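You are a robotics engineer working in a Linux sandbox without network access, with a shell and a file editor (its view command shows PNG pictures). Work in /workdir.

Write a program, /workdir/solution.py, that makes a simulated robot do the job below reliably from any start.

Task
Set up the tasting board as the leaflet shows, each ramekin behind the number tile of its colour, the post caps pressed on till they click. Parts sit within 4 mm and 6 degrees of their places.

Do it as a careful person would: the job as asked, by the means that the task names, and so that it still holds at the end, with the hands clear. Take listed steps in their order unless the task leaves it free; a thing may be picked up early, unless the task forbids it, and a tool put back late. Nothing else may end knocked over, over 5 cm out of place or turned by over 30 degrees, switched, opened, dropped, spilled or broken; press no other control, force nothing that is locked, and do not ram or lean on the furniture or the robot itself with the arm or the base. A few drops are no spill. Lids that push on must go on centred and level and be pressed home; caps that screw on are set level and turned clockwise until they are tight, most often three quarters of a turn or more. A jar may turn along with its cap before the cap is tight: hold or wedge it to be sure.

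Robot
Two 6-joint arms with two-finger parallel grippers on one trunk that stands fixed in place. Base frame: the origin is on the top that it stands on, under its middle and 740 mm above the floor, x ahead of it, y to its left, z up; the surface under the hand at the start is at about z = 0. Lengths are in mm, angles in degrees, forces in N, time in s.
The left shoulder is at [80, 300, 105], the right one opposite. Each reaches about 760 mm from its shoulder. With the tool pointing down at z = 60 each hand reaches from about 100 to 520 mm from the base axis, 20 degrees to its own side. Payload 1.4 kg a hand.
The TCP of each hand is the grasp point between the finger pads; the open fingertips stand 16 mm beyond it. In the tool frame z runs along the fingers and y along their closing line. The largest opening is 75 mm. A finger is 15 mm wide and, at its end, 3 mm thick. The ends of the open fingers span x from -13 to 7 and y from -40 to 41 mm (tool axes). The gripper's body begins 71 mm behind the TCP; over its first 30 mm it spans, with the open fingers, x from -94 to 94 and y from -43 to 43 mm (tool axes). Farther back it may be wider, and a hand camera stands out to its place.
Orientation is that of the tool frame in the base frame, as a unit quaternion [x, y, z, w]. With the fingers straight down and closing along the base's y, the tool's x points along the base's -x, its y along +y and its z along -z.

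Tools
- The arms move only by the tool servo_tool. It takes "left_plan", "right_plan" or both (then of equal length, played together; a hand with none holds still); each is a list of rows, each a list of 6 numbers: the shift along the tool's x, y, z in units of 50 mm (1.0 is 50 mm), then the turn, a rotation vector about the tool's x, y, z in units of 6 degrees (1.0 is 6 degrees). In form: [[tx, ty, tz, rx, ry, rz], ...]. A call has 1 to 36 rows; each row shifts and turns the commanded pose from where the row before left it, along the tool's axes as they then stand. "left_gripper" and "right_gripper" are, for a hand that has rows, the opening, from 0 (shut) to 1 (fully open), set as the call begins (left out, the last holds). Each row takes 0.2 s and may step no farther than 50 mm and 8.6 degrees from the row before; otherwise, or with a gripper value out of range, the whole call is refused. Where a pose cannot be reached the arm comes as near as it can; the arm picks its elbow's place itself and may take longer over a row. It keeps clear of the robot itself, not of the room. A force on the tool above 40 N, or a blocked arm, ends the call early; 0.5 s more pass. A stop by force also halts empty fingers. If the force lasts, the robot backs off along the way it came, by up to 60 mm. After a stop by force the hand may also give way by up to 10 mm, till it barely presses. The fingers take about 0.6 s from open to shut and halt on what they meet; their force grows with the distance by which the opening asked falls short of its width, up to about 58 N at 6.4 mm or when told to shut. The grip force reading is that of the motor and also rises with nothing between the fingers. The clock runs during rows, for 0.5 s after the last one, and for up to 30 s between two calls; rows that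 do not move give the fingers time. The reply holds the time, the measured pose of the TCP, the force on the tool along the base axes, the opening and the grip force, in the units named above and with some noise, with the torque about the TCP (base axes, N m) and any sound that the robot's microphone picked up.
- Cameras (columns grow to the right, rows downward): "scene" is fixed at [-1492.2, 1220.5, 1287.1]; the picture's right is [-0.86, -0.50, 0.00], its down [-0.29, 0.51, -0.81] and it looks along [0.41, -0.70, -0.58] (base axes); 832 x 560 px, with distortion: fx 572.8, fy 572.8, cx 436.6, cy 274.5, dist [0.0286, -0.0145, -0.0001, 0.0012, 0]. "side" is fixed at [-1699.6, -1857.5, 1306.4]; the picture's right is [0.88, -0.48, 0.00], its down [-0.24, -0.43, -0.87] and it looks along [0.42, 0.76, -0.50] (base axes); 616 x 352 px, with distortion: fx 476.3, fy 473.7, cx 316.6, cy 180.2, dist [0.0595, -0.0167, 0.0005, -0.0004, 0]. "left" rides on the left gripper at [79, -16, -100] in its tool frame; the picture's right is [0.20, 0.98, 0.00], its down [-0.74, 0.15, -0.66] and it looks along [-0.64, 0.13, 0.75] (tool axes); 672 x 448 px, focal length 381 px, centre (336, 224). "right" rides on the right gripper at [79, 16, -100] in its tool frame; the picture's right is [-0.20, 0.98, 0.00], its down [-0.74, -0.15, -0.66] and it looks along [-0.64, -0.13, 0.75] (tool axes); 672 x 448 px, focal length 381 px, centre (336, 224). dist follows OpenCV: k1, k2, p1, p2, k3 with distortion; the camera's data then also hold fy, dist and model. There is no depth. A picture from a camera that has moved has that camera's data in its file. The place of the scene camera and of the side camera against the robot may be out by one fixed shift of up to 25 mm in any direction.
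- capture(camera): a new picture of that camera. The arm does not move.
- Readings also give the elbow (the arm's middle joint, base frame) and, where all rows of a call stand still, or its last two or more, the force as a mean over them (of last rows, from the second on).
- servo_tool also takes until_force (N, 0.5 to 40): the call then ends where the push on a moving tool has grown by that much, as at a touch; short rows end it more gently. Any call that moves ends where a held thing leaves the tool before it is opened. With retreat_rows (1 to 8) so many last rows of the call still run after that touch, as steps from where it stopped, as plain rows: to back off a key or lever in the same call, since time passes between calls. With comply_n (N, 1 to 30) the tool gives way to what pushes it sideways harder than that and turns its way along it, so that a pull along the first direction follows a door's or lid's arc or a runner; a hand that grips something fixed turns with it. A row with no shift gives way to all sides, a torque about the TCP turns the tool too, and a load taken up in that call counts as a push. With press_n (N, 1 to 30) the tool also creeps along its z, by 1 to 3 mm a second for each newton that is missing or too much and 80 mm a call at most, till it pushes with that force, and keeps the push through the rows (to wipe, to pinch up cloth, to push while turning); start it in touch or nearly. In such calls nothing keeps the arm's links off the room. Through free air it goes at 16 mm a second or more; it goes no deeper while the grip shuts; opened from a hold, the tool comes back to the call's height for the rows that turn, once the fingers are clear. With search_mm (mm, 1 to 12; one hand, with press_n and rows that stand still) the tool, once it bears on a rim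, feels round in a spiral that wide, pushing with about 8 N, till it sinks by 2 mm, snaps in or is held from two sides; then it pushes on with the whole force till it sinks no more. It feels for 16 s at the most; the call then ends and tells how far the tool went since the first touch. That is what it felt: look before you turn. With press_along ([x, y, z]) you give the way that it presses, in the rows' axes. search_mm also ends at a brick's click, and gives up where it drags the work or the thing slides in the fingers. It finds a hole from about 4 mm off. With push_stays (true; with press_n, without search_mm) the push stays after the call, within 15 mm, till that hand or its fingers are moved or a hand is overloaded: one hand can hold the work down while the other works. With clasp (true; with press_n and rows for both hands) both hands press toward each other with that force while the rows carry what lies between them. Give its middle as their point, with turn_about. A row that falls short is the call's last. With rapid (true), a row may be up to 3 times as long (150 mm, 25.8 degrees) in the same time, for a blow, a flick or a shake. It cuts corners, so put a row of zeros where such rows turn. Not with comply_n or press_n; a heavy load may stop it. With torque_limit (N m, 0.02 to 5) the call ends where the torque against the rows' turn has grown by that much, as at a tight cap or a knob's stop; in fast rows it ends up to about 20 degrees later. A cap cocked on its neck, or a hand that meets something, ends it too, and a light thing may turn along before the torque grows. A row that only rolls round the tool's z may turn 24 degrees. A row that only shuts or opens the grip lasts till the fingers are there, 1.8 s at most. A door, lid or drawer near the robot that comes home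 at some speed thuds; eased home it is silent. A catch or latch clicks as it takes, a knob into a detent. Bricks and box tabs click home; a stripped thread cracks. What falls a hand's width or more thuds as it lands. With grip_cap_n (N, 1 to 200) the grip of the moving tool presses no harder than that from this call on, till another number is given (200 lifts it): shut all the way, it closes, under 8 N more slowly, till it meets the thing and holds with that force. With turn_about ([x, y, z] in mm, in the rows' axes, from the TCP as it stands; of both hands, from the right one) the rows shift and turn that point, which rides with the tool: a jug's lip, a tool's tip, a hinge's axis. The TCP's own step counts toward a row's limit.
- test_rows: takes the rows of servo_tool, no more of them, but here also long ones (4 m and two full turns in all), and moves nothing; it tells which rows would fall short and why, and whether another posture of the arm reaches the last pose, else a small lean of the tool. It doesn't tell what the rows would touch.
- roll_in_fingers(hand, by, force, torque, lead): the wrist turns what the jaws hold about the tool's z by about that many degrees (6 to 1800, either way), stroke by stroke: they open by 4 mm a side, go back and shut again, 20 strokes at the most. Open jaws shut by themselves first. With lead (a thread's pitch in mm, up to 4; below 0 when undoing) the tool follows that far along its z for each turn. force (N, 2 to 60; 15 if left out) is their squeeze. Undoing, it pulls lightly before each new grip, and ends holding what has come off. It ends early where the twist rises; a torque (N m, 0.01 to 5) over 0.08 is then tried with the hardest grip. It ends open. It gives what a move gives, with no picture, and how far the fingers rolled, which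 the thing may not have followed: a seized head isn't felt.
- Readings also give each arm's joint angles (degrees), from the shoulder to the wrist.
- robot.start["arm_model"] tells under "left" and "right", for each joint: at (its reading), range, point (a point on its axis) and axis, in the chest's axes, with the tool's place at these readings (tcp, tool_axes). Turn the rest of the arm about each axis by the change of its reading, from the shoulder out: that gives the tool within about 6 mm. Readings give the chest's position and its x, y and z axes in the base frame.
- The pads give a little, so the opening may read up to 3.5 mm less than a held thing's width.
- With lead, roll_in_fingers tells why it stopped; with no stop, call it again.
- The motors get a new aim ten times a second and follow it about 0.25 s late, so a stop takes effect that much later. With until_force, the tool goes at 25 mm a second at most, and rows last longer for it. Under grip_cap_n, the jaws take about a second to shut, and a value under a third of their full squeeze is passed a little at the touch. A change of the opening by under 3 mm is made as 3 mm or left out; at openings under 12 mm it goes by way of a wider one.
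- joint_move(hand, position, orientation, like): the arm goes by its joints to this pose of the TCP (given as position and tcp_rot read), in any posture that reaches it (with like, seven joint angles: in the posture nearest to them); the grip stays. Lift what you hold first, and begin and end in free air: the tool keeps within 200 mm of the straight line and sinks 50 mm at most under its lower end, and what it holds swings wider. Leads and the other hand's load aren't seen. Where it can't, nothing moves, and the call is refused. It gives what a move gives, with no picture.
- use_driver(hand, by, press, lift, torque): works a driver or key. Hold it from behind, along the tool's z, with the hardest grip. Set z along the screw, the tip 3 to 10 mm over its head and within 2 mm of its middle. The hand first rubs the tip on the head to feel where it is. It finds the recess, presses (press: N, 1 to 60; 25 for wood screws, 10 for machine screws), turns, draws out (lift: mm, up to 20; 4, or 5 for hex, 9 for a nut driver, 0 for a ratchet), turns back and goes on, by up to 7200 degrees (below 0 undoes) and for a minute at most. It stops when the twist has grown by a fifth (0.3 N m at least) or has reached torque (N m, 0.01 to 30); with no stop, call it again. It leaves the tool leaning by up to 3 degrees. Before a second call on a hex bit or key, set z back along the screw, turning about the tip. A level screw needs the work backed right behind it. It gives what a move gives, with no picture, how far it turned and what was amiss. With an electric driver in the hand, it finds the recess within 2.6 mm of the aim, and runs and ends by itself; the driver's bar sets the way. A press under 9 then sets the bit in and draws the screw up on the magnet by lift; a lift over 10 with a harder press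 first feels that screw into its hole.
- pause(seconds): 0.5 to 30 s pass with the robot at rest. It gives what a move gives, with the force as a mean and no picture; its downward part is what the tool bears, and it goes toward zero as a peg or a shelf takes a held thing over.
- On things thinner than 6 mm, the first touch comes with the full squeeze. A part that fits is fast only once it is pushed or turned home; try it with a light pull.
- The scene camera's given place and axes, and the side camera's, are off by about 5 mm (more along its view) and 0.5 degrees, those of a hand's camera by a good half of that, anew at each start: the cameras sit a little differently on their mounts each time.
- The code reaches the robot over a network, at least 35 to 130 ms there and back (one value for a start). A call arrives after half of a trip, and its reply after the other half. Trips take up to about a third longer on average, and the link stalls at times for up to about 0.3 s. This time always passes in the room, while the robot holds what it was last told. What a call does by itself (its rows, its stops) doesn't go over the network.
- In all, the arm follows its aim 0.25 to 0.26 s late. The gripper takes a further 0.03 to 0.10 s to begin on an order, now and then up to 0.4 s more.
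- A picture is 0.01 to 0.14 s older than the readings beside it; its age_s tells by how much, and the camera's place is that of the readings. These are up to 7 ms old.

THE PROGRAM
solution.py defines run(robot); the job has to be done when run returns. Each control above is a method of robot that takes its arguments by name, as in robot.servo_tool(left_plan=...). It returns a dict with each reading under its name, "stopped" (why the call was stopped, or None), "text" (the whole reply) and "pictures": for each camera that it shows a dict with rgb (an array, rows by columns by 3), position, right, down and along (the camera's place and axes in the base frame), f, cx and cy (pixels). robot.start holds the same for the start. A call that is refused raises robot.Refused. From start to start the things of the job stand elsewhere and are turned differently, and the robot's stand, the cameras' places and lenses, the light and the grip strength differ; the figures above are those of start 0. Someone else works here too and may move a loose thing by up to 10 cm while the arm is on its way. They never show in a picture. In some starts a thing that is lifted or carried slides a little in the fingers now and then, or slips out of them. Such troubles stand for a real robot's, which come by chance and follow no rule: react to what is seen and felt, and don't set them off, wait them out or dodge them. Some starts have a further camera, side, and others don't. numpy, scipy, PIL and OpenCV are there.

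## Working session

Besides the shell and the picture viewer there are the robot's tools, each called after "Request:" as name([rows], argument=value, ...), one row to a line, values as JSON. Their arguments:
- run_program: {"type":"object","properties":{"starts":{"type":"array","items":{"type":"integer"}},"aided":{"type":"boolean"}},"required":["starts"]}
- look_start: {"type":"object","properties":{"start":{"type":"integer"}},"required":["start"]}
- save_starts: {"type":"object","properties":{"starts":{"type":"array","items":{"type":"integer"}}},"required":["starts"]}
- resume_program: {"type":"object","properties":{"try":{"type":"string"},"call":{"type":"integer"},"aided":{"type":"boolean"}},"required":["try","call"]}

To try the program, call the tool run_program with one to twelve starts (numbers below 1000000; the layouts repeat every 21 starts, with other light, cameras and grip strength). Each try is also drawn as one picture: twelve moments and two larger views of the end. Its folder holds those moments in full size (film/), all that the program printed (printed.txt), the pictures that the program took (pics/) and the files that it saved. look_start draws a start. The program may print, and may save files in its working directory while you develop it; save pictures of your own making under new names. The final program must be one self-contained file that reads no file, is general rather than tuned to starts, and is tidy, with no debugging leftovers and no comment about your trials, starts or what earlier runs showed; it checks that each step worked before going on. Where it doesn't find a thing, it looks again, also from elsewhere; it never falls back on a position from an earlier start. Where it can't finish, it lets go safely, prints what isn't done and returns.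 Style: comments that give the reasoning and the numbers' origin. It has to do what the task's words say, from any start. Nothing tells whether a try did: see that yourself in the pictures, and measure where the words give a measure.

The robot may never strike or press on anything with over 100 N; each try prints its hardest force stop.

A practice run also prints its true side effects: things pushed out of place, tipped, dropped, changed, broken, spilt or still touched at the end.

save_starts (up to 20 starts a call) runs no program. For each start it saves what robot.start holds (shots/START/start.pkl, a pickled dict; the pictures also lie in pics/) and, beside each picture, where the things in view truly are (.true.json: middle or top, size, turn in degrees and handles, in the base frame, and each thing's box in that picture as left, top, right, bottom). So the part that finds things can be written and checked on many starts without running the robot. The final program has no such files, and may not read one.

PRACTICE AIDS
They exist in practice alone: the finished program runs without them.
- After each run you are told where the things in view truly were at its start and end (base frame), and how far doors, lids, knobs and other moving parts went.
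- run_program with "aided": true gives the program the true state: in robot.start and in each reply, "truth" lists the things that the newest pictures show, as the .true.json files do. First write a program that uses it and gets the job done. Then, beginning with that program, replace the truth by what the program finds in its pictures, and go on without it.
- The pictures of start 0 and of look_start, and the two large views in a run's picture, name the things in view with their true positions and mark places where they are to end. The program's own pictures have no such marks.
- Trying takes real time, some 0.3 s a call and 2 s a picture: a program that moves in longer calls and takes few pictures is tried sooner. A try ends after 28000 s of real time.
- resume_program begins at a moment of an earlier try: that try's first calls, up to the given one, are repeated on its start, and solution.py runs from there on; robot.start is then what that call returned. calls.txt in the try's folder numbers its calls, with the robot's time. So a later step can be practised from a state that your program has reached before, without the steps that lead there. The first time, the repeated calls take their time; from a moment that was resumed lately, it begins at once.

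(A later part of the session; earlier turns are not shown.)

```bash
cd /workdir && cat src/f_plan.py && cat dev/harness.py && cat dev/brief.sh dev/summ.py
```

```text
from e_world import *
from scipy.sparse.csgraph import shortest_path


# ---------------------------------------------------------------- planning

def raised(T, by):
    return shifted(T, np.multiply.outer(by, [0, 0, 1.0]))


class Space:
    """The room that one arm has among the things, the robot's own body and the other arm."""

    LEVER = np.array([500, 500, 400, 260, 190, 100])  # about how far a radian of each joint moves the hand

    def __init__(self, world, hand, without=(), other=True, fence=True, extra=(), postures=()):
        self.world, self.hand, self.load = world, hand, world.load(hand)
        placed = world.placed([self.load, *without]) + list(extra)
        feet = [(None, FOOT, h.parent.T @ pose(h.chain.base)) for h in world.hands.values()]
        self.robot, self.solids = (Solids(more + feet + [(None, TRUNK, np.eye(4))]) for more in ([], placed))
        self.solids.bar([[0, 0, 1, 0]])
        self.solids.bar(Solids([(t, t.shape, t.T) for t in world.all("leaflet") if t.lost]).planes)
        if other:  # the robot would swerve by itself if its arms came much nearer
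            self.solids.bar(Solids(world.body(world.other(hand))).planes, 18)
        for q in postures:  # where the other arm is about to go
            self.solids.bar(Solids(world.body(world.other(hand), q)).planes, 22)
        if fence:  # away from the job's things, the neighbours' may stand; their jars are 75 mm tall
            turf = np.vstack(world.turf + [apply(T, FOOT.corners) for _, _, T in feet])[:, :2]
            self.solids.bar([[[-x, -y, 0, 45 - d], [0, 0, 1, -90]] for x, y, d in ConvexHull(turf).equations])

    def clearance(self, Q, width=None, reach=20, solids=None):
        """Millimetres to spare in each posture. The fingers may come 3 mm nearer than the rest."""
        parts = self.world.body(self.hand, Q, width)[:-1]
        if self.load and width is None:
            parts.append((self.load, self.load.shape, self.hand.fk(Q) @ self.load.T))
        spare = [3 * (shape not in FINGERS.values()) for _, shape, _ in parts]
        return np.min([(solids or self.solids).gaps(shape, T, reach + 3) - s for (_, shape, T), s in zip(parts, spare)], 0)

    def route(self, goal, height=0):
        """Postures to pass on the way to the goal, keeping 14 mm from everything except near the
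        two ends, and by preference above that height. None if there is no way."""
        hand, rng = self.hand, self.world.rng
        ends = np.array([hand.true(), goal])
        tools, tight = hand.fk(ends), self.clearance(ends)
        inward = unit((hand.chain.base - tools[:, :3, 3]) * [1, 1, 0])

        def open_way(Q, margin):
            far = np.abs((Q[:, None] - ends) * self.LEVER).max(2)
            return self.clearance(Q, reach=margin) >= np.minimum(margin, (tight - 1 + 0.2 * far).min(1))

        nodes, verdicts = ends, {}
        for margin, count, scatter in ((14, 50, 1), (14, 150, 2), (8, 200, 2), (4, 300, 3), (min(3, tight.min() - 2), 200, 2)):
            more = [hand.ik(raised(tools, z)) for z in (15, 35, 70, 120)] + [ends - [0, a * DEG, 0, 0, 0, 0] for a in (5, 10, 20)]
            more += [hand.ik(shifted(raised(tools, z), inward * d)) for z in (35, 100) for d in (70, 140, 220)]
            share = (rng.uniform(-0.2, 1.2, (count, 1)) + rng.normal(0, 0.25 * (scatter - 1), (count, 6))).clip(0, 1)
            noise = rng.standard_normal((count, 6)) * [3, 6, 8, 8, 4, 4] * scatter - [0, 10, 0, 0, 0, 0]
            more = np.vstack(more + [ends[0] + share * (ends[1] - ends[0]) + noise * DEG])
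            more = more[hand.room(more) > 4]
            nodes = np.vstack([nodes, more[open_way(more, margin) & (hand.fk(more)[:, 2, 2] < -0.3)]])
            at = hand.fk(nodes)[:, :3, 3]
            low = (height - np.minimum.outer(at[:, 2], at[:, 2])).clip(0, None)
            height = min(150, height + 80)  # if no way is found so low, it is sought higher up
            cost = (30 + np.linalg.norm((nodes[:, None] - nodes) * self.LEVER, axis=2)
                    + low / 30 * np.linalg.norm(at[:, None, :2] - at[:, :2], axis=2))
            verdicts = {edge: True for edge, good in verdicts.items() if good}
            for _ in range(70):
                back, path = shortest_path(cost, "D", indices=1, return_predecessors=True)[1], [0]
                while path[-1] > 1 or len(path) == 1:
                    path.append(back[path[-1]])
                if path[-1] < 0:
                    break
                for i, j in zip(path, path[1:]):
                    if (i, j) not in verdicts:
                        steps = int(np.linalg.norm((nodes[i] - nodes[j]) * self.LEVER) / 8) + 2
                        verdicts[i, j] = open_way(np.linspace(nodes[i], nodes[j], steps), margin).all()
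                    if not verdicts[i, j]:  # other long legs from these two are likely to be barred as well
                        cost[[i, j]] *= 1.05
                        cost[:, [i, j]] *= 1.05
                        cost[i, j] = cost[j, i] = 0
                        break
                else:
                    return nodes[path[1:]]
        return None

    def fingers(self):
        """The hand's fingers in the frame of its camera."""
        back = inv(self.world.where(self.hand.camera))
        return Solids([(None, shape, back @ T) for _, shape, T in self.world.body(self.hand)[:4]])

    def vantages(self, target, near, far, floor, count=1500):
        """Random free postures in which the camera has the target in the part of its picture that
        the fingers leave open. The tool is no lower than the floor; the present posture comes first."""
        hand, rng = self.hand, self.world.rng
        self.solids.bar(self.robot.planes, 18)  # nearer than that, the robot may hold the arm back
        bearing = np.arctan2(*(target - hand.chain.base)[1::-1]) + rng.uniform(-1.6, 1.6, count)
        R = pointing(bearing, rng.uniform(-20, 55, count) * DEG, rng.normal(0, 0.25, count))
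        ray = unit(rng.uniform([-0.6, -0.4, 1], [0.6, 0.2, 1], (count, 3))) * rng.uniform(near, far, (count, 1))
        keep = ~self.fingers().hide(np.zeros(3), ray, 9)
        Q = hand.ik(pose(target - (R @ apply(hand.camera.T, ray)[..., None])[..., 0], R)[keep])
        Q = Q[(hand.room(Q) > 5) & (hand.fk(Q)[:, 2, 3] > floor)]
        return np.vstack([hand.true(), Q[self.clearance(Q) > 14]])


class Grip:
    """A way to hold a part: the fingers close level across that width, on the point at that height
    and shift from its middle, with the tool tipped by pitch towards the bearing."""

    def __init__(self, width, height, bearing, pitch, shift=0, force=60):
        self.width, self.opening, self.force, self.name = width, width + 15, force, (width, bearing, pitch, shift)
        # The pads' last 16 mm do the holding, so the point lies 8 mm beyond the TCP.
        self.tool = pose([shift, 0, height], pointing(bearing * DEG, pitch * DEG)) @ pose([0, 0, -8])
        # A slight pitch shows the camera most; a grip off the middle lets a long part droop.
        self.cost, self.low = 0.04 * abs(pitch - 12) + 0.015 * abs(shift), False


# The fingertips reach up to 9.6 mm below the point that they hold, which sets the heights.
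GRIPS = {"ramekin": [Grip(52.7, 22, 0, p) for p in range(0, 56, 6)],
         "post": [Grip(20, 42, 0, p) for p in range(0, 56, 6)],
         "rail": [Grip(24, 11.5, 0, p, x) for p in range(-12, 43, 6) for x in range(-100, 101, 25)],
         "cap": [Grip(20.6, 11.8, 0, p) for p in range(-20, 46, 5)],
         # Held hard by its edges, a spoon's bowl would creep round until it lay flat between the pads.
         "spoon": [Grip(width, z, b + half, p, 0, force) for width, z, b, most, force in ((24, 114, 90, 60, 20), (8, 87, 0, 70, 60))
                   for half in (0, 180) for p in range(0, most + 1, 5)],
         "tile": [Grip(40, 26, 90, p) for p in range(0, 46, 5)]}
# In how many turns about its upright axis a part looks the same; 0 for round ones.
TURNS = {"ramekin": 0, "post": 4, "rail": 2, "cap": 0, "spoon": 1, "tile": 2}
# Of a part on its side: how high its axis lies, and where it can be held, as width, distance from
# its middle towards its top, and bearing (0 to close across the axis, 90 to close along it).
LYING = {"ramekin": (26.7, [(52.7, 2, 0), (34, 0, 90)]), "post": (9.9, [(20, -16, 0), (20, 0, 0), (20, 12, 0)]),
         "cap": (10.3, [(20.6, 2.9, 0), (20.6, -2.4, 0), (17.8, 0, 90)]), "tile": (2.9, [(40, 6, 0), (36, 0, 90)]),
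         "spoon": (4, [(8, -50, 0), (8, -28, 0), (8, -8, 0), (24, 48, 0)]), "rail": (12, [(11.6, 0, 90)])}


def laid(part, T):
    """The pose in which a part lies level along x, with its middle at the origin and the same side
    up as in the pose T."""
    side = np.arctan2(-T[2, 1], -T[2, 0])
    if TURNS[part.kind] > 1:
        faces = np.radians([90, -90, 0, 180][:TURNS[part.kind]])
        side = faces[np.cos(faces - side).argmax()]
    return pose(R=turn(1, np.pi / 2) @ turn(2, -side)) @ pose([0, 0, -part.shape.centre[2]])


def rescues(part, T):
    """Grips for a part that has fallen to the pose T. In the low ones, the fingertips go only as
    far past it as they can where it lies flat."""
    half, holds = LYING[part.kind]
    grips = []
    for pitch in range(-90, 91, 9):
        tips = 7.6 * np.cos(pitch * DEG) + 5.8 * abs(np.sin(pitch * DEG))
        for height in {0, max(0, tips + 0.5 - half)}:
            for width, shift, bearing in holds:
                for grip in (Grip(width, height, bearing + half_turn, pitch, shift) for half_turn in (0, 180)):
                    grip.tool, grip.opening = inv(laid(part, T)) @ grip.tool, width + 10
                    grip.cost, grip.low = grip.cost + 0.4 * height, bool(height)
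                    grips.append(grip)
    pads = np.array([grip.tool @ pose([0, grip.width / 2, 0]) for grip in grips])
    return [grip for grip, gap in zip(grips, part.shape.solid.gaps(FINGERS[1], pads, 1)) if gap > -1]


def backed(tool, top):
    """Where the fingertips have come off a part with that top, going up and back along their pads."""
    way = [0, 0, 1] - tool[..., :3, 2] - tool[..., :3, 1] * tool[..., 2, 1:2]
    return shifted(tool, way / way[..., 2:].clip(1, 2) * np.maximum(top + 28 - tool[..., 2, 3:], 20))


def stances(space, part, T, rise, grips, brush=False):
    """For each grip, how awkward it is to hold the part at the pose T, to lift it by rise and to
    come and go with open fingers, and the tool's pose for it; the cost is inf where it can't be done.
    With brush the hand may at need graze the part's neighbours, as the soft arm gives way."""
    hand, turns = space.hand, TURNS[part.kind] or 24
    tools = T @ pose(R=turn(2, np.arange(turns)[:, None] * 2 * np.pi / turns)) @ [grip.tool for grip in grips]
    away = backed(tools, apply(T, part.shape.corners)[:, 2].max())
    down = raised(tools, [4 * grip.low for grip in grips])  # there the fingertips are meant to touch
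    Q = hand.ik(np.array([down, (tools + away) / 2, away, raised(tools, rise / 2), raised(tools, rise)]))
    room, gap = hand.room(Q).min(0), np.full(tools.shape[:2], 8.0)
    able = (room > 5) & (tools[..., 2, 2] < -0.32)
    openings = np.broadcast_to([grip.opening for grip in grips], able.shape)
    for q in Q:
        gap[able] = np.minimum(gap[able], space.clearance(q[able], openings[able], 8))
        able &= gap > 1 - 4.5 * brush
    # An unbent wrist keeps its joints apart in what they do, and the hand out of the way.
    bent = 0.3 * np.abs(Q[0, ..., 5]) + np.abs(Q[0, ..., 4] - np.pi / 2)
    bent += 2 * (50 * DEG - Q[4, ..., 2] - hand.chain.bend).clip(0, None)  # a stretched arm is hard to steer
    bent[able] += 0.3 * (22 - space.clearance(Q[0][able], openings[able], 22, space.robot)).clip(0, None)  # it may be held back
    cost = np.where(able, 0.1 * (14 - room).clip(0, None) + 0.3 * (8 - gap) + 4 * (1 - gap).clip(0, None) + bent, np.inf)
    return cost.min(0) + [grip.cost / 2 for grip in grips], tools[cost.argmin(0), np.arange(len(grips))]
import sys,os,time,pickle,json,traceback
sys.path[:0]=['/workdir/dev',os.environ.get('SRC','/workdir/src')]
import h_job
from h_job import *
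np.set_printoptions(precision=2,suppress=True,linewidth=200)
F=None;DEPTH=[0];R=None
def log(*a):
    F.write('%3d %s'%(R.n,'  '*DEPTH[0])+' '.join(str(x) for x in a)+'\n');F.flush()
class Proxy:
    def __init__(s,robot): s.r=robot;s.start=robot.start;s.Refused=robot.Refused;s.n=0;s.last=robot.start;s.wait=0;s.pics=0;s.rec('start',{},robot.start)
    def rec(s,n,k,r):
        if isinstance(r,dict): r={**r,'pictures':{h:{**p,'rgb':cv2.imencode('.png',np.asarray(p['rgb']))[1]} for h,p in (r.get('pictures') or {}).items() if h in HANDS}}
        if CFG.get('rec',1):
            with open('rec.pkl','ab') as f: pickle.dump((n,k,r),f)
    def __getattr__(s,n):
        def call(**k):
            t=time.time()
            try: r=getattr(s.r,n)(**k)
            except s.Refused as e: s.rec(n,k,str(e));raise
            s.rec(n,k,r);s.wait+=time.time()-t;s.n+=1;s.last={**s.last,**r};s.pics+=n=='capture'
            if s.last['t']>CFG.get('tmax',2600): raise RuntimeError('dev cutoff')
            if n!='capture':
                ex=[l for l in r['text'].split('\n') if l and not (l.startswith(('t:','left_','right_','chest','stops so far')) or 'joints allow' in l)]
                if ex or r['stopped']: log('TEXT',r['stopped'],ex)
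            return r
        return call
def name(a):
    if isinstance(a,Hand): return a.name
    if isinstance(a,Thing): return a.kind+('' if a.colour is None else str(a.colour))
    if isinstance(a,Place): return 'at%s'%a.T[:3,3].round()
    if isinstance(a,Grip): return 'grip(w%d%s p%d)'%(a.width,'L'*a.low,np.arccos(np.clip(-a.tool[2,2],-1,1))/DEG)
    if isinstance(a,(int,float,str)): return str(round(a,2) if isinstance(a,float) else a)
    return ''
def e6(e): return '[%.2f %.2f %.2f | %.2f %.2f %.2f]'%(*e[:3],*(e[3:]/DEG))
def overlay(J,view,res,path):
    k=2;im=cv2.resize((np.clip(view.rgb/255.,0,1)**.75*255).astype(np.uint8)[:,:,::-1],None,fx=k,fy=k,interpolation=cv2.INTER_CUBIC)
    for t,m in res.items():
        if hasattr(m,'marks'):
            for u,h in zip((m.marks[0]+.5)*k-.5,m.marks[1]):
                cv2.circle(im,tuple(int(a) for a in np.round(u*8)),8,((0,255,0) if m.good else (255,255,0)) if h else (0,0,255),-1,cv2.LINE_AA,3)
    cv2.imwrite(path,im[::-1,::-1],[cv2.IMWRITE_JPEG_QUALITY,85])
TN={'board':'tasting board','rail':'spoon rail','ramekin':'tasting ramekin','cap':'post cap','tile':'number tile','post':'rail post','spoon':'tasting spoon'}
def truths():
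    t=R.last.get('truth') or []
    return t.get('things',[]) if isinstance(t,dict) else t
class Dev(Job):
    focus=None
    def play(s,hand,action,*a,**k):
        q0=hand.arm.q.copy();aim0=hand.arm.aim.copy();l0=hand.arm.learnt.copy();sent=[];send=hand.arm.send
        def spy(aims,**m): sent.append(np.array(aims));return send(aims,**m)
        hand.arm.send=spy
        try: super().play(hand,action,*a,**k)
        finally:
            A=hand.arm;x='';del A.send
            with open('moves.pkl','ab') as f: pickle.dump(dict(n=R.n,hand=hand.name,action=action,a=a,k=k,q0=q0,aim0=aim0,learnt=l0,sent=sent,q=A.q,stopped=A.stopped,load=getattr(s.world.load(hand),'kind',None),reply={u:v for u,v in R.last.items() if u.startswith(hand.name) or u=='t'}),f)
            if action=='follow': x='n%d dq%s err%s'%(len(a[0]),(a[0][-1]-q0)/DEG,(A.q-a[0][-1])/DEG)
            if action=='grip': x='%s -> %.1f'%(a,A.width)
            if action=='push': x='%s dq%s'%(a[1],(A.q-q0)/DEG)
            if CFG.get('moves',1): log(hand.name[0],action,x,'F',np.round(R.last.get(hand.name+'_ft_force',[0])).astype(int),s.state())
    def state(s):
        if not s.focus: return ''
        part,place=s.focus
        return 'E'+e6(s.error(part,place))
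    def look(s,hand):
        res=super().look(hand);view=s.views[-1]
        sg=''
        if s.focus: sg='sig%s'%np.sqrt(s.blur(*s.focus)[0].diagonal())
        log('LOOK',hand.name[0],' '.join('%s:%d/%d%s%s'%(name(t).replace(' stand','S'),m.found,m.sought,'' if m.good else '!','~'*m.strayed+('(s%d)'%m.surprise if m.surprise>15 else '')) for t,m in res.items() if m.sought>8),s.state(),sg)
        if CFG.get('ov',1): overlay(s,view,res,'ov/%03d.jpg'%R.n)
        T=truths()
        if T and s.focus:
            part=s.focus[0];B=[t for t in T if t['name']==TN['board']];c=apply(s.world.where(part),part.shape.centre)
            P=sorted([t for t in T if t['name']==TN[part.kind]],key=lambda t:np.linalg.norm(t['centre']-c))
            if B: s.B=B[0]
            if P and hasattr(s,'B'):
                TB=flat(*s.B['centre'][:2],0,s.B['yaw']*DEG)
                log('  truth in board',apply(inv(TB),P[0]['centre']),'yaw',P[0]['yaw']-s.B['yaw'],'est',apply(inv(s.board.T),c))
        return res
    @contextmanager
    def guarded(s):
        with Job.guarded(s):
            try: yield
            except (Trouble,ValueError) as v:
                log('MISHAP',v)
                if not isinstance(v,Trouble): log(''.join(traceback.format_exception(v)))
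                raise
    def dump(s,tag=''):
        for v in s.views: v.cache.clear()
        s.robot=None
        for h in s.hands: h.arm.robot=None
        keep=[(t,t.shape) for t in s.world.things if t.kind in SHAPES],s.views
        for t,_ in keep[0]: t.shape=None
        s.views=s.views[-(10 if tag else 3):]
        pickle.dump(s,open('ck/%03d%s.pkl'%(R.n,tag),'wb'));s.link();s.views=keep[1]
        for t,sh in keep[0]: t.shape=sh
    def true_of(s,part):
        c=apply(s.world.where(part),part.shape.centre)
        P=sorted([t for t in truths() if t['name']==TN[part.kind]],key=lambda t:np.linalg.norm(t['centre']-c))
        for t in truths():
            if t['name']==TN['board']: s.B=t
        if P and hasattr(s,'B'):
            TB=flat(*s.B['centre'][:2],0,s.B['yaw']*DEG);T=inv(s.board.T)@s.world.where(part)
            log('  TRUE',part.kind,apply(inv(TB),P[0]['centre']),'yaw %.1f'%(P[0]['yaw']-s.B['yaw']),'tilt',P[0].get('tilt'),'est',apply(inv(s.board.T),c),'%.1f'%(heading(T)/DEG),'axis',T[:3,2])
    def gauge(s,spoon):
        super().gauge(spoon);s.true_of(spoon)
    def tell_colours(s,things,views):
        a=[t.colour for t in things];super().tell_colours(things,views);b=[t.colour for t in things]
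        if None not in a and a!=b: log('MISHAP COLOURS',a,b)
    def topness(s,*a):
        r=super().topness(*a);log('topness',r);return r
    def seek(s,part,views):
        try: super().seek(part,views)
        finally: s.dump('s');s.true_of(part);log('  at',apply(s.world.where(part),part.shape.centre),'axis',s.world.where(part)[:3,2])
    def travel(s,hand,goal,*a,**k):
        part=s.world.load(hand)
        if part and s.tried['drop',part.kind]<CFG.get('drops',{}).get(part.kind,0) and RNG.random()<(.5 if TURNS[part.kind]!=9 and len(s.steps[part.kind])>2 else .8):
            s.dropping=hand
        try: return super().travel(hand,goal,*a,**k)
        finally: s.dropping=None
    def move(s,hand,path,**k):
        if getattr(s,'dropping',None) is hand:
            s.dropping=None;part=s.world.load(hand);s.tried['drop',part.kind]+=1
            A=hand.arm;send=A.send;n=RNG.integers(4,12)
            def early(aims,**m):
                del A.send;A.send(aims[:min(n,len(aims)-1)]);A.send(aims[min(n,len(aims)-1):][:3],**{hand.name+'_gripper':min(1,(hand.width+6)/75)});A.send(np.tile(A.aim,(2,1)))
                raise Trouble('DEVDROP')
            A.send=early;A.follow(hand.readings(path),**k)
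        return super().move(hand,path,**k)
    def step(s,kind):
        ok=super().step(kind)
        while not ok and CFG.get('drops') and kind in('ramekin','cap','spoon','tile'):
            bad=[t for t in s.world.things if t.kind in SLANTS and not t.parent and(t.lost or t.T[2,2]<.97)]
            if not bad: break
            log('GIVEUP',name(bad[0]));bad[0].kind='junk';bad[0].misses=0
            if bad[0].lost: bad[0].lost=False;bad[0].shape=None
            ok=super().step(kind)
        return ok
    def regain(s,thing):
        if thing.kind=='junk': thing.misses=0
        else: super().regain(thing)
    def put(s,hand,part,place):
        s.focus=(part,place)
        try: return super().put(hand,part,place)
        finally: s.focus=None
    def plan(s,kind):
        if CFG.get('ck',1): s.dump()
        log('==== PLAN',kind,'t=%.0f real=%.0f wait=%.0f pics=%d'%(R.last['t'],time.time()-T0,R.wait,R.pics))
        return super().plan(kind)
    def link(s):
        s.robot=R
        for h in s.hands: h.arm.robot=R
def wrap(n):
    f=getattr(Dev,n)
    def g(s,*a,**k):
        log(n,*[x for x in map(name,a) if x]);DEPTH[0]+=1
        try: r=f(s,*a,**k)
        except Trouble as e:
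            if not hasattr(e,'told'): e.told=1;log('TROUBLE',e)
            raise
        finally: DEPTH[0]-=1
        if n in('peck','locate','inspect','review'): log(n,'->',(round(r[1],2),r[0][:3,3]) if n=='locate' else round(r[0],2) if n=='inspect' else r)
        return r
    setattr(Dev,n,g)
for n in('take','put','peck','watch','let_go','travel','make_room','regain','find','locate','press','seek','unload','set_down','inspect','review','finish','gauge','lower','lodged','tell_ends','check_colours'):
    if hasattr(Dev,n): wrap(n)
def main(robot,**cfg):
    global F,R,CFG,T0,RNG,JOB
    RNG=np.random.default_rng(int(abs(robot.start['left_position'][0])*10)+cfg.get('seed',0))
    CFG=cfg;T0=time.time();R=Proxy(robot);F=open('log.txt','w')
    for d in('ov','ck','src'): os.makedirs(d,exist_ok=True)
    for p in os.listdir('/workdir/src'):
        if p.endswith('.py'): open('src/'+p,'w').write(open('/workdir/src/'+p).read())
    try:
        if cfg.get('resume'):
            J=pickle.load(open(cfg['resume'],'rb'));J.link();R.n=int(os.path.basename(cfg['resume'])[:-4])
            for t in J.world.things: t.shape=SHAPES.get(t.kind)
        else: J=JOB=Dev(R)
        if cfg.get('script'): cfg['script'](J)
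        else:
            with J.guarded(): J.work()
            J.finish()
            for t in J.world.things:
                if t.seat: log('FINAL',name(t),e6(J.error(t,t.seat)))
    except Exception: log(traceback.format_exc());print(traceback.format_exc()[-100:])
    log('END t=%.0f real=%.0f wait=%.0f pics=%d'%(R.last['t'],time.time()-T0,R.wait,R.pics))
#!/bin/bash
# brief.sh run from to : compact log
awk -v a=$2 -v b=$3 '$1>=a && $1<=b' /workdir/runs/$1/log.txt | grep -v "travel \|let_go\| ease " | sed -E 's/ dq\[[^]]*\]//; s/ err\[[^]]*\]//; s/(LOOK . [^ ]+ [^ ]+ [^ ]+) .* (E\[)/\1 \2/; s/ +/ /g; s/truth in board/T/' | cut -c1-${4:-150}
import sys,re,glob
def summ(d):
    out='';end=''
    for l in open(d+'/log.txt'):
        w=l.split()
        if len(w)<2: continue
        if w[1]=='take': out+=' %s:%s%s%s'%(w[0],w[2][0].upper(),w[3][:3],re.search(r'p(\d+)\)',l).group(1))
        elif w[1]=='put': out+='>'
        elif w[1]=='peck' and w[2]=='->': out+='+' if w[3]=='True' else '.'
        elif w[1]=='MISHAP': out+=' !%s[%s]'%(w[0],' '.join(w[2:]).replace('the ','').replace('; commanded pose is now measured one','')[-48:])
        elif w[1] in('seek','regain','set_down','unload','finish','GIVEUP'): out+=' '+w[1]+(':'+w[2][:7] if w[1] in('seek','regain') else '')
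        elif w[1]=='review' and len(w)>3: out+=' review:'+w[3]
        elif w[1]=='TEXT':
            m=re.search(r"heard: ([^']*)",l)
            if m: out+='(%s)'%m.group(1)
            elif 'left the tool' not in l: out+=' TEXT@'+w[0]
        elif w[1]=='END': end=' '.join(w[2:])
        elif w[1]=='Traceback': out+=' TB@'+w[0]
    out=re.sub(r'( !\d+(\[[^]]*\]))( !\d+\2)+',r'\1*',out)
    out=re.sub(r'( TEXT@\d+)(.*)',lambda m:m.group(1)+re.sub(r' TEXT@\d+','',m.group(2)),out)
    print(d.split('_')[-1],end.split(' wait')[0],out)
for a in sys.argv[1:]:
    for d in sorted(glob.glob('/workdir/runs/'+a+'*')): summ(d)
```

```bash
cd /workdir && ls runs | tail -40; grep -n -i "stopped\|leant\|blocked" runs/029_start7[12]/log.txt | cut -c1-400 | head -20
```

```text
024_start13
025_start44
025_start49
026_start42
026_start43
026_start45
026_start46
026_start47
026_start48
026_start50
026_start51
026_start53
026_start56
026_start59
026_start62
027_start52
028_start54
028_start55
028_start57
028_start58
028_start60
028_start61
028_start63
028_start64
028_start65
028_start66
028_start70
028_start73
029_start58
029_start60
029_start61
029_start63
029_start64
029_start65
029_start66
029_start67
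029_start68
029_start69
029_start71
029_start72
runs/029_start71/log.txt:390:236   TEXT None ['the left forearm leant on something, up to 7 N']
runs/029_start71/log.txt:392:237   TEXT stopped in row 5 (left hand): the arm was blocked; the commanded pose is now the measured one ['the left forearm leant on something, up to 11 N', 'stopped in row 5 (left hand): the arm was blocked; the commanded pose is now the measured one']
runs/029_start71/log.txt:394:237   TROUBLE the left arm stopped: stopped in row 5 (left hand): the arm was blocked; the commanded pose is now the measured one
runs/029_start71/log.txt:395:237 MISHAP the left arm stopped: stopped in row 5 (left hand): the arm was blocked; the commanded pose is now the measured one
runs/029_start71/log.txt:404:241   TEXT None ['the left forearm leant on something, up to 12 N']
runs/029_start71/log.txt:407:243   TEXT None ['the left forearm leant on something, up to 7 N']
runs/029_start71/log.txt:421:248   TEXT None ['the left forearm leant on something, up to 9 N']
runs/029_start71/log.txt:424:250   TEXT None ['the left forearm leant on something, up to 14 N']
runs/029_start71/log.txt:426:251   TEXT None ['the left forearm leant on something, up to 15 N']
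runs/029_start71/log.txt:428:252   TEXT None ['the left forearm leant on something, up to 12 N']
runs/029_start71/log.txt:430:253   TEXT None ['the left forearm leant on something, up to 13 N']
runs/029_start71/log.txt:433:254   TEXT None ['the left forearm leant on something, up to 13 N']
runs/029_start71/log.txt:805:445   TEXT stopped in row 6 (left hand): the force on the tool passed its limit at 43 N (the readings are from after the stop); the commanded pose is now the measured one ['stopped in row 6 (left hand): the force on the tool passed its limit at 43 N (the readings are from after the stop); the commanded pose is now the measured one']
runs/029_start71/log.txt:807:445   TROUBLE the left arm stopped: stopped in row 6 (left hand): the force on the tool passed its limit at 43 N (the readings are from after the stop); the commanded pose is now the measured one
runs/029_start71/log.txt:808:445 MISHAP the left arm stopped: stopped in row 6 (left hand): the force on the tool passed its limit at 43 N (the readings are from after the stop); the commanded pose is now the measured one
runs/029_start72/log.txt:125: 77     TEXT stopped in row 22 (left hand): the force on the tool passed its limit at 42 N (the readings are from after the stop); the commanded pose is now the measured one ['stopped in row 22 (left hand): the force on the tool passed its limit at 42 N (the readings are from after the stop); the commanded pose is now the measured one']
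runs/029_start72/log.txt:127: 77     TROUBLE the left arm stopped: stopped in row 22 (left hand): the force on the tool passed its limit at 42 N (the readings are from after the stop); the commanded pose is now the measured one
runs/029_start72/log.txt:128: 77 MISHAP the left arm stopped: stopped in row 22 (left hand): the force on the tool passed its limit at 42 N (the readings are from after the stop); the commanded pose is now the measured one
runs/029_start72/log.txt:196:116     TEXT stopped in row 7 (left hand): the held thing left the tool; the commanded pose is now the measured one ['stopped in row 7 (left hand): the held thing left the tool; the commanded pose is now the measured one']
runs/029_start72/log.txt:198:116     TROUBLE the left arm stopped: stopped in row 7 (left hand): the held thing left the tool; the commanded pose is now the measured one
```

```bash
cd /workdir && bash dev/brief.sh 029_start71 222 258 170; echo ------; bash dev/brief.sh 029_start71 435 448 170; echo -----; bash dev/brief.sh 029_start72 50 80 170
```

```text
222 LOOK l board:130/132 tile0:81/88 tile2:77/85 tileS:74/81 tile3:76/80 tile1:61/68 post:38/44 ramekin0:63/106 ramekin1:73/92 ramekin2:17/26 
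222 locate rail 0.8
222 locate -> (np.float64(0.7), array([550.67, 17.07, 78.2 ]))
223 r follow n1 F [-1 -1 -1] 
224 LOOK r post:70/87 board:29/58 postS:23/26 spoonS:22/22 ramekin3:55/55 
224 locate rail 0.78
224 locate -> (np.float64(0.51), array([ 536.87, -103.49, 77.04]))
225 r follow n1 F [ 0 -1 -1] 
226 LOOK r 
226 locate rail 0.77
226 locate -> (np.float64(0.61), array([445.37, 194.81, 21.72]))
227 l follow n1 F [ 4 -2 3] 
228 LOOK l post:63/80 board:34/71! ramekin0:41/53 ramekin1:33/48 post:7/11! ramekin2:21/26 
228 locate rail 0.75
228 locate -> (np.float64(0.94), array([400.35, 25.66, 35.1 ]))
228 inspect rail 2 2
229 l follow n1 F [-1 1 -1] 
230 LOOK l rail:93/107 post:95/108 post:59/61 ramekin1:91/103 ramekin2:62/83 board:15/22 ramekin0:62/65 ramekin3:24/40 
231 l follow n5 F [ 2 -2 0] 
232 LOOK l post:68/79 rail:47/50 ramekin1:56/83 ramekin2:65/83 ramekin3:53/75 ramekin0:26/37 board:10/12! 
232 inspect -> 0.96
232 find rail
232 locate rail 0.81
232 locate -> (np.float64(0.88), array([400.12, 25.53, 34.66]))
232 TRUE rail [-3. 32. 37.] yaw 0.0 tilt 62 est [-2.8 31.44 37.48] -179.8 axis [ 0. -0.88 0.47]
232 at [394.81 25.52 37.45] axis [-0.88 -0. 0.47]
232 ==== PLAN rail t=526 real=1042 wait=848 pics=66
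232 take left rail grip(w11 p90)
233 l follow n5 F [2 0 2] 
234 l grip (21.6,) -> 22.0 F [ 3 -1 3] 
235 LOOK l board:112/128~ tile2:86/92 tile3:80/89 tile0:72/73 tileS:64/68 tile1:20/44! rail:28/40 ramekin2:73/106 ramekin1:60/75 ramekin0:36/44 
236 TEXT None ['the left forearm leant on something, up to 7 N']
236 l follow n2 F [ 5 -1 4] 
237 TEXT stopped in row 5 (left hand): the arm was blocked; the commanded pose is now the measured one ['the left forearm leant on something, up to 11 N', 'stopped in row
237 l follow n1 F [-1 1 0] 
237 TROUBLE the left arm stopped: stopped in row 5 (left hand): the arm was blocked; the commanded pose is now the measured one
237 MISHAP the left arm stopped: stopped in row 5 (left hand): the arm was blocked; the commanded pose is now the measured one
237 ==== PLAN rail t=548 real=1069 wait=873 pics=67
237 MISHAP no way is found to get every rail to its place
237 ==== PLAN rail t=548 real=1069 wait=873 pics=67
237 take left rail grip(w11 p90)
238 l follow n1 F [-2 0 0] 
239 LOOK l board:88/103 tile2:80/90 tile3:73/90 tile0:74/75 tileS:66/66 ramekin2:83/103 tile1:19/26 ramekin1:57/73 rail:14/20 ramekin0:15/15 
240 l follow n1 F [-4 1 -1] 
241 TEXT None ['the left forearm leant on something, up to 12 N']
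241 l follow n3 F [ 4 -2 4] 
242 LOOK l tile2:77/92 board:73/90 tile3:83/91 tile0:74/75 tileS:64/67 tile1:28/54 ramekin2:76/99 rail:3/20! ramekin1:33/51 
243 TEXT None ['the left forearm leant on something, up to 7 N']
243 l follow n2 F [ 6 -2 1] 
243 TROUBLE the rail isn't where it was
243 MISHAP the rail isn't where it was
243 regain rail
243 inspect rail 1
244 r follow n3 F [-2 0 -2] 
245 LOOK r board:69/74 post:52/56 rail:40/47 ramekin2:62/84 ramekin3:66/76 ramekin1:56/68 ramekin0:44/65 
245 inspect -> 0.87
245 ==== PLAN rail t=561 real=1094 wait=896 pics=70
245 take left rail grip(w11 p90)
246 l follow n1 F [ 5 -2 0] 
247 LOOK l board:87/105 tile2:80/89 tile0:74/75 tileS:66/69 tile3:26/43 tile1:23/34 ramekin2:89/105 ramekin1:58/74 rail:15/20 ramekin0:19/19 
248 TEXT None ['the left forearm leant on something, up to 9 N']
248 l follow n3 F [1 1 2] 
249 LOOK l tile2:80/93 board:75/89 tile0:74/75 tileS:63/66 tile1:32/49 tile3:35/40~ ramekin2:84/101 rail:14/20 ramekin1:46/63 
250 TEXT None ['the left forearm leant on something, up to 14 N']
250 l follow n2 F [ 4 -1 4] 
251 TEXT None ['the left forearm leant on something, up to 15 N']
251 l follow n1 F [1 2 3] 
252 TEXT None ['the left forearm leant on something, up to 12 N']
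252 l follow n1 F [4 0 5] 
253 TEXT None ['the left forearm leant on something, up to 13 N']
253 l grip (0, 60) -> 11.2 F [2 1 4] 
253 put left rail at[256. 180. 12.]
254 TEXT None ['the left forearm leant on something, up to 13 N']
254 l follow n1 F [-2 0 -4] E[-154.52 -27.45 -142.69 | 26.88 -0.05 -0.14]
255 make_room right
256 r follow n3 F [2 0 0] E[-154.67 -24.65 -142.23 | 26.94 -0.02 -0.18]
------
435 LOOK r board:101/105 tile0:75/85 tileS:48/61 rail:54/58~ tile2:51/52 tile1:43/51 tile3:46/49 cap:46/47 
436 l follow n3 F [-2 0 -1] 
437 LOOK l rail:115/129(s15) board:92/132 tile2:78/90~ post:64/84 tileS:32/39 ramekin0:46/75 ramekin2:39/57 ramekin3:45/53 ramekin1:12/14 
437 inspect -> 0.94
437 find rail
437 locate rail 0.81
437 locate -> (np.float64(0.93), array([239.41, 65.78, 11.98]))
437 TRUE rail [ -42. -128. 12.] yaw -3.0 tilt 90 est [ -41.05 -128.57 12.26] -2.9 axis [-0.05 -1. -0.01]
437 at [233.39 66.12 11.93] axis [-1. 0.06 -0.01]
437 ==== PLAN rail t=1154 real=2151 wait=1693 pics=132
437 take left rail grip(w11 p90)
437 make_room right
438 r follow n3 F [1 1 0] 
439 l follow n5 F [-2 2 -2] 
440 l grip (21.6,) -> 22.0 F [-2 2 -2] 
441 LOOK l board:94/107 rail:52/61 tile2:53/55 spoonS:34/39 tileS:30/40 post:32/38 postS:21/35 tile0:29/31 ramekin2:52/63~ ramekin1:44/54 ramekin3:9/16! 
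442 l follow n2 F [-1 1 6] 
443 LOOK l board:75/83 rail:71/80 tileS:55/73 tile2:51/63 postS:20/33 post:22/23 spoonS:14/14 ramekin2:43/49 ramekin1:33/49 
444 l follow n1 F [-2 5 14] 
445 TEXT stopped in row 6 (left hand): the force on the tool passed its limit at 43 N (the readings are from after the stop); the commanded pose is now the measured one [
445 l follow n1 F [0 0 3] 
445 TROUBLE the left arm stopped: stopped in row 6 (left hand): the force on the tool passed its limit at 43 N (the readings are from after the stop); the commanded pose 
445 MISHAP the left arm stopped: stopped in row 6 (left hand): the force on the tool passed its limit at 43 N (the readings are from after the stop); the commanded pose i
445 ==== PLAN rail t=1181 real=2177 wait=1717 pics=134
445 take right rail grip(w11 p90)
445 make_room left
446 l follow n3 F [0 1 0] 
447 r follow n5 F [0 0 0] 
448 LOOK r board:100/109 post:79/84 tile0:59/70 rail:42/51 tileS:35/42~ cap:41/41 tile2:31/31 ramekin0:52/64 ramekin1:49/58~ 
-----
 50 LOOK r board:132/139 ramekin0:44/72 cap:21/21 ramekin1:46/61 ramekin3:24/26 ramekin2:6/9! 
 50 inspect -> 0.92
 50 find ramekin0
 50 locate ramekin0 0.6
 50 locate -> (np.float64(0.87), array([491.7 , 236.17, 53.69]))
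 50 tell_ends ramekin0
 51 l follow n1 F [ 0 1 -2] 
 52 LOOK l board:67/78 ramekin1:87/138 ramekin3:101/131 ramekin0:56/86 
 52 topness None
 52 topness 0.9601688791732614
 52 TRUE ramekin [-165.41 79.24 39. ] yaw -14.0 tilt 30 est [-166.3 77.87 38.64] 174.0 axis [0.01 0.51 0.86]
 52 at [482.77 235.09 38.59] axis [0.5 0.1 0.86]
 52 ==== PLAN ramekin t=114 real=233 wait=137 pics=18
 52 take left ramekin0 grip(w52 p47)
 52 make_room right
 53 r follow n3 F [0 0 0] 
 54 l follow n3 F [-2 1 -2] 
 55 l grip (67.7,) -> 67.8 F [-2 1 -2] 
 56 LOOK l board:53/63 ramekin2:74/105 ramekin0:71/99 
 57 l follow n1 F [-2 0 -2] 
 58 l follow n3 F [1 0 0] 
 59 LOOK l board:62/75 ramekin0:52/80 ramekin2:58/80 
 60 l follow n1 F [ 0 0 -1] 
 61 l grip (0, 60) -> 52.7 F [1 0 0] 
 61 put left ramekin0 at[-114. -6. 16.]
 62 l follow n1 F [-1 0 -6] E[62.65 -63.76 17.17 | 31.89 3.20 -0.00]
 64 l follow n3 F [ 2 0 -1] E[-0.35 5.07 14.43 | 1.34 -0.15 -0.00]
 65 LOOK l board:177/194(s15) ramekin0:39/68 E[-0.05 6.97 14.02 | 0.61 -0.29 0.00] sig[0.76 0.2 0.2 ]
 65 T [-117.68 -11.83 47. ] yaw -39.0 est [-117.27 -11.96 47.07]
 66 l follow n1 F [ 1 -1 -2] E[0.31 -1.15 19.74 | -1.51 0.07 -0.00]
 67 LOOK l board:179/186 ramekin0:31/67! E[0.16 -1.08 19.53 | -1.54 0.04 -0.00] sig[1.01 0.28 0.56]
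 67 T [-114.15 -5.46 52. ] yaw -38.0 est [-113.85 -5.37 52.57]
 68 l follow n1 F [-5 4 11] E[-4.71 -20.75 61.97 | -10.15 2.62 -0.00]
 69 l follow n4 F [-5 4 13] E[-4.98 -20.65 61.47 | -10.08 2.52 0.00]
 70 l follow n4 F [-5 3 13] E[-5.10 -21.00 61.58 | -10.02 2.52 0.00]
 71 l follow n4 F [-5 3 13] E[-4.98 -21.77 59.92 | -9.31 2.38 0.00]
 72 l follow n4 F [-4 3 16] E[-5.01 -22.43 58.81 | -8.81 2.31 0.00]
 73 l follow n4 F [-5 3 14] E[-5.04 -22.61 57.97 | -8.42 1.87 0.00]
 74 l follow n4 F [-7 4 18] E[-5.10 -22.76 57.78 | -8.38 1.88 0.00]
 75 l follow n4 F [-6 3 16] E[-5.04 -22.73 57.56 | -8.31 1.92 -0.00]
 76 l follow n4 F [-8 5 19] E[-5.06 -22.91 57.20 | -8.25 1.88 -0.00]
 76 peck left ramekin0 at[-114. -6. 16.] 8
 77 TEXT stopped in row 22 (left hand): the force on the tool passed its limit at 42 N (the readings are from after the stop); the commanded pose is now the measured one 
 77 l follow n1 F [-3 2 7] E[-7.37 -32.41 60.72 | -9.38 2.52 0.00]
 77 TROUBLE the left arm stopped: stopped in row 22 (left hand): the force on the tool passed its limit at 42 N (the readings are from after the stop); the commanded pose
 77 MISHAP the left arm stopped: stopped in row 22 (left hand): the force on the tool passed its limit at 42 N (the readings are from after the stop); the commanded pose 
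 78 l grip (0, 60) -> 52.7 F [-4 2 7] 
 78 unload left ramekin0
 79 l follow n1 F [ 1 0 -5] 
```

```bash
cd /workdir && grep -l "leant" runs/*/log.txt | while read f; do echo $f $(grep -c leant $f); done; grep -l "passed its limit\|was blocked" runs/*/log.txt | while read f; do echo $f $(grep "TEXT" $f | grep -c "passed its limit\|was blocked"); done; cat dev/t37.py | head -30; grep -n "def body" -A22 src/e_world.py; grep -n "FOREARM\|FOOT\b\|TRUNK\|FINGERS\|WRIST\|PALM" src/c_shapes.py
```

```text
runs/029_start71/log.txt 10
runs/020_start8/log.txt 1
runs/029_start71/log.txt 2
runs/029_start72/log.txt 1
import sys,pickle
import os;sys.path[:0]=['/workdir/dev',os.environ.get('SRC','/workdir/src')]
import harness
from harness import *
def loadck(p):
    J=pickle.load(open('/workdir/runs/'+p,'rb'));J.__class__=Job
    for t in J.world.things: t.shape=SHAPES.get(t.kind,t.shape);t.gauged=getattr(t,'gauged',False);t.fallen=False
    J.troubles=[]
    return J
if __name__=='__main__':
    J=loadck(sys.argv[1]);W=J.world;kind=sys.argv[2]
    parts=W.all(kind)
    print('board',J.board.T[:3,3],heading(J.board.T)/DEG)
    for p in [J.home(t) for t in parts]+J.places()[kind]:
        T=J.pose(p);print(T[:3,3],heading(T)/DEG)
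        for h in J.hands:
            c=stances(Space(W,h,parts,other=False,fence=False),parts[0],T,p.rise,GRIPS[kind])[0]
            print('  ',h.name[0],' '.join('%4.1f'%x if np.isfinite(x) else '   -' for x in c))
    for h in J.hands: print(h.error(h.now)/DEG)
205:    def body(self, hand, q=None, width=None):
206-        """The shapes of a hand and its arm, at true joint angles q; the upper arm comes last."""
207-        q = hand.true() if q is None else q
208-        T, half = hand.fk(q), (hand.width if width is None else width) / 2
209-        return ([(hand, shapes[side], T @ pose(np.multiply.outer(half, [0, side, 0]))) for shapes in (FINGERS, SLIDES) for side in (-1, 1)]
210-                + [(hand, PALM, T), (hand.camera, CAMERA, T @ hand.camera.T)]
211-                + [(hand.parent, shape, hand.parent.T @ U) for shape, U in zip(LINKS, hand.chain.links(q))][::-1])
212-
213-    def register(self, view):
214-        """Gives a new view a place of its own in the filter, so that it can be used later on."""
215-        hand = self.hands[view.hand]
216-        own, now = self.remainders.pop(0), hand.slots[18:]
217-        self.remainders.append(own)
218-        self.errors[own], self.P[own] = self.errors[now], self.P[now]
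219-        self.P[:, own] = self.P[:, now]
220-        view.eye = Eye(hand, own)
221-        back = inv(self.where(view.eye))
222-        view.hands = [(owner, shape, back @ T) for h in self.hands.values() for owner, shape, T in self.body(h)
223-                      if owner not in (hand.camera, hand.parent)]
224-        return view
225-
226-    def shake(self, view):
227-        """Allows that the arm was bent by half a degree more at each joint when it took the view."""
253:FINGERS = {side: finger(side) for side in (-1, 1)}
256:PALM = Shape([box((-94, 7), 90, (-80, -70)), box((-94, 24), 90, (-101, -80)), box((-76, -12), 64, (-195, -101)),
260:TRUNK = Shape([lathe([(55, 0), (55, 45)]), lathe([(22, 45), (22, 700)])])
261:FOOT = Shape([box(104, 104, (0, 25)), lathe([(48, 25), (48, 130)])])
```

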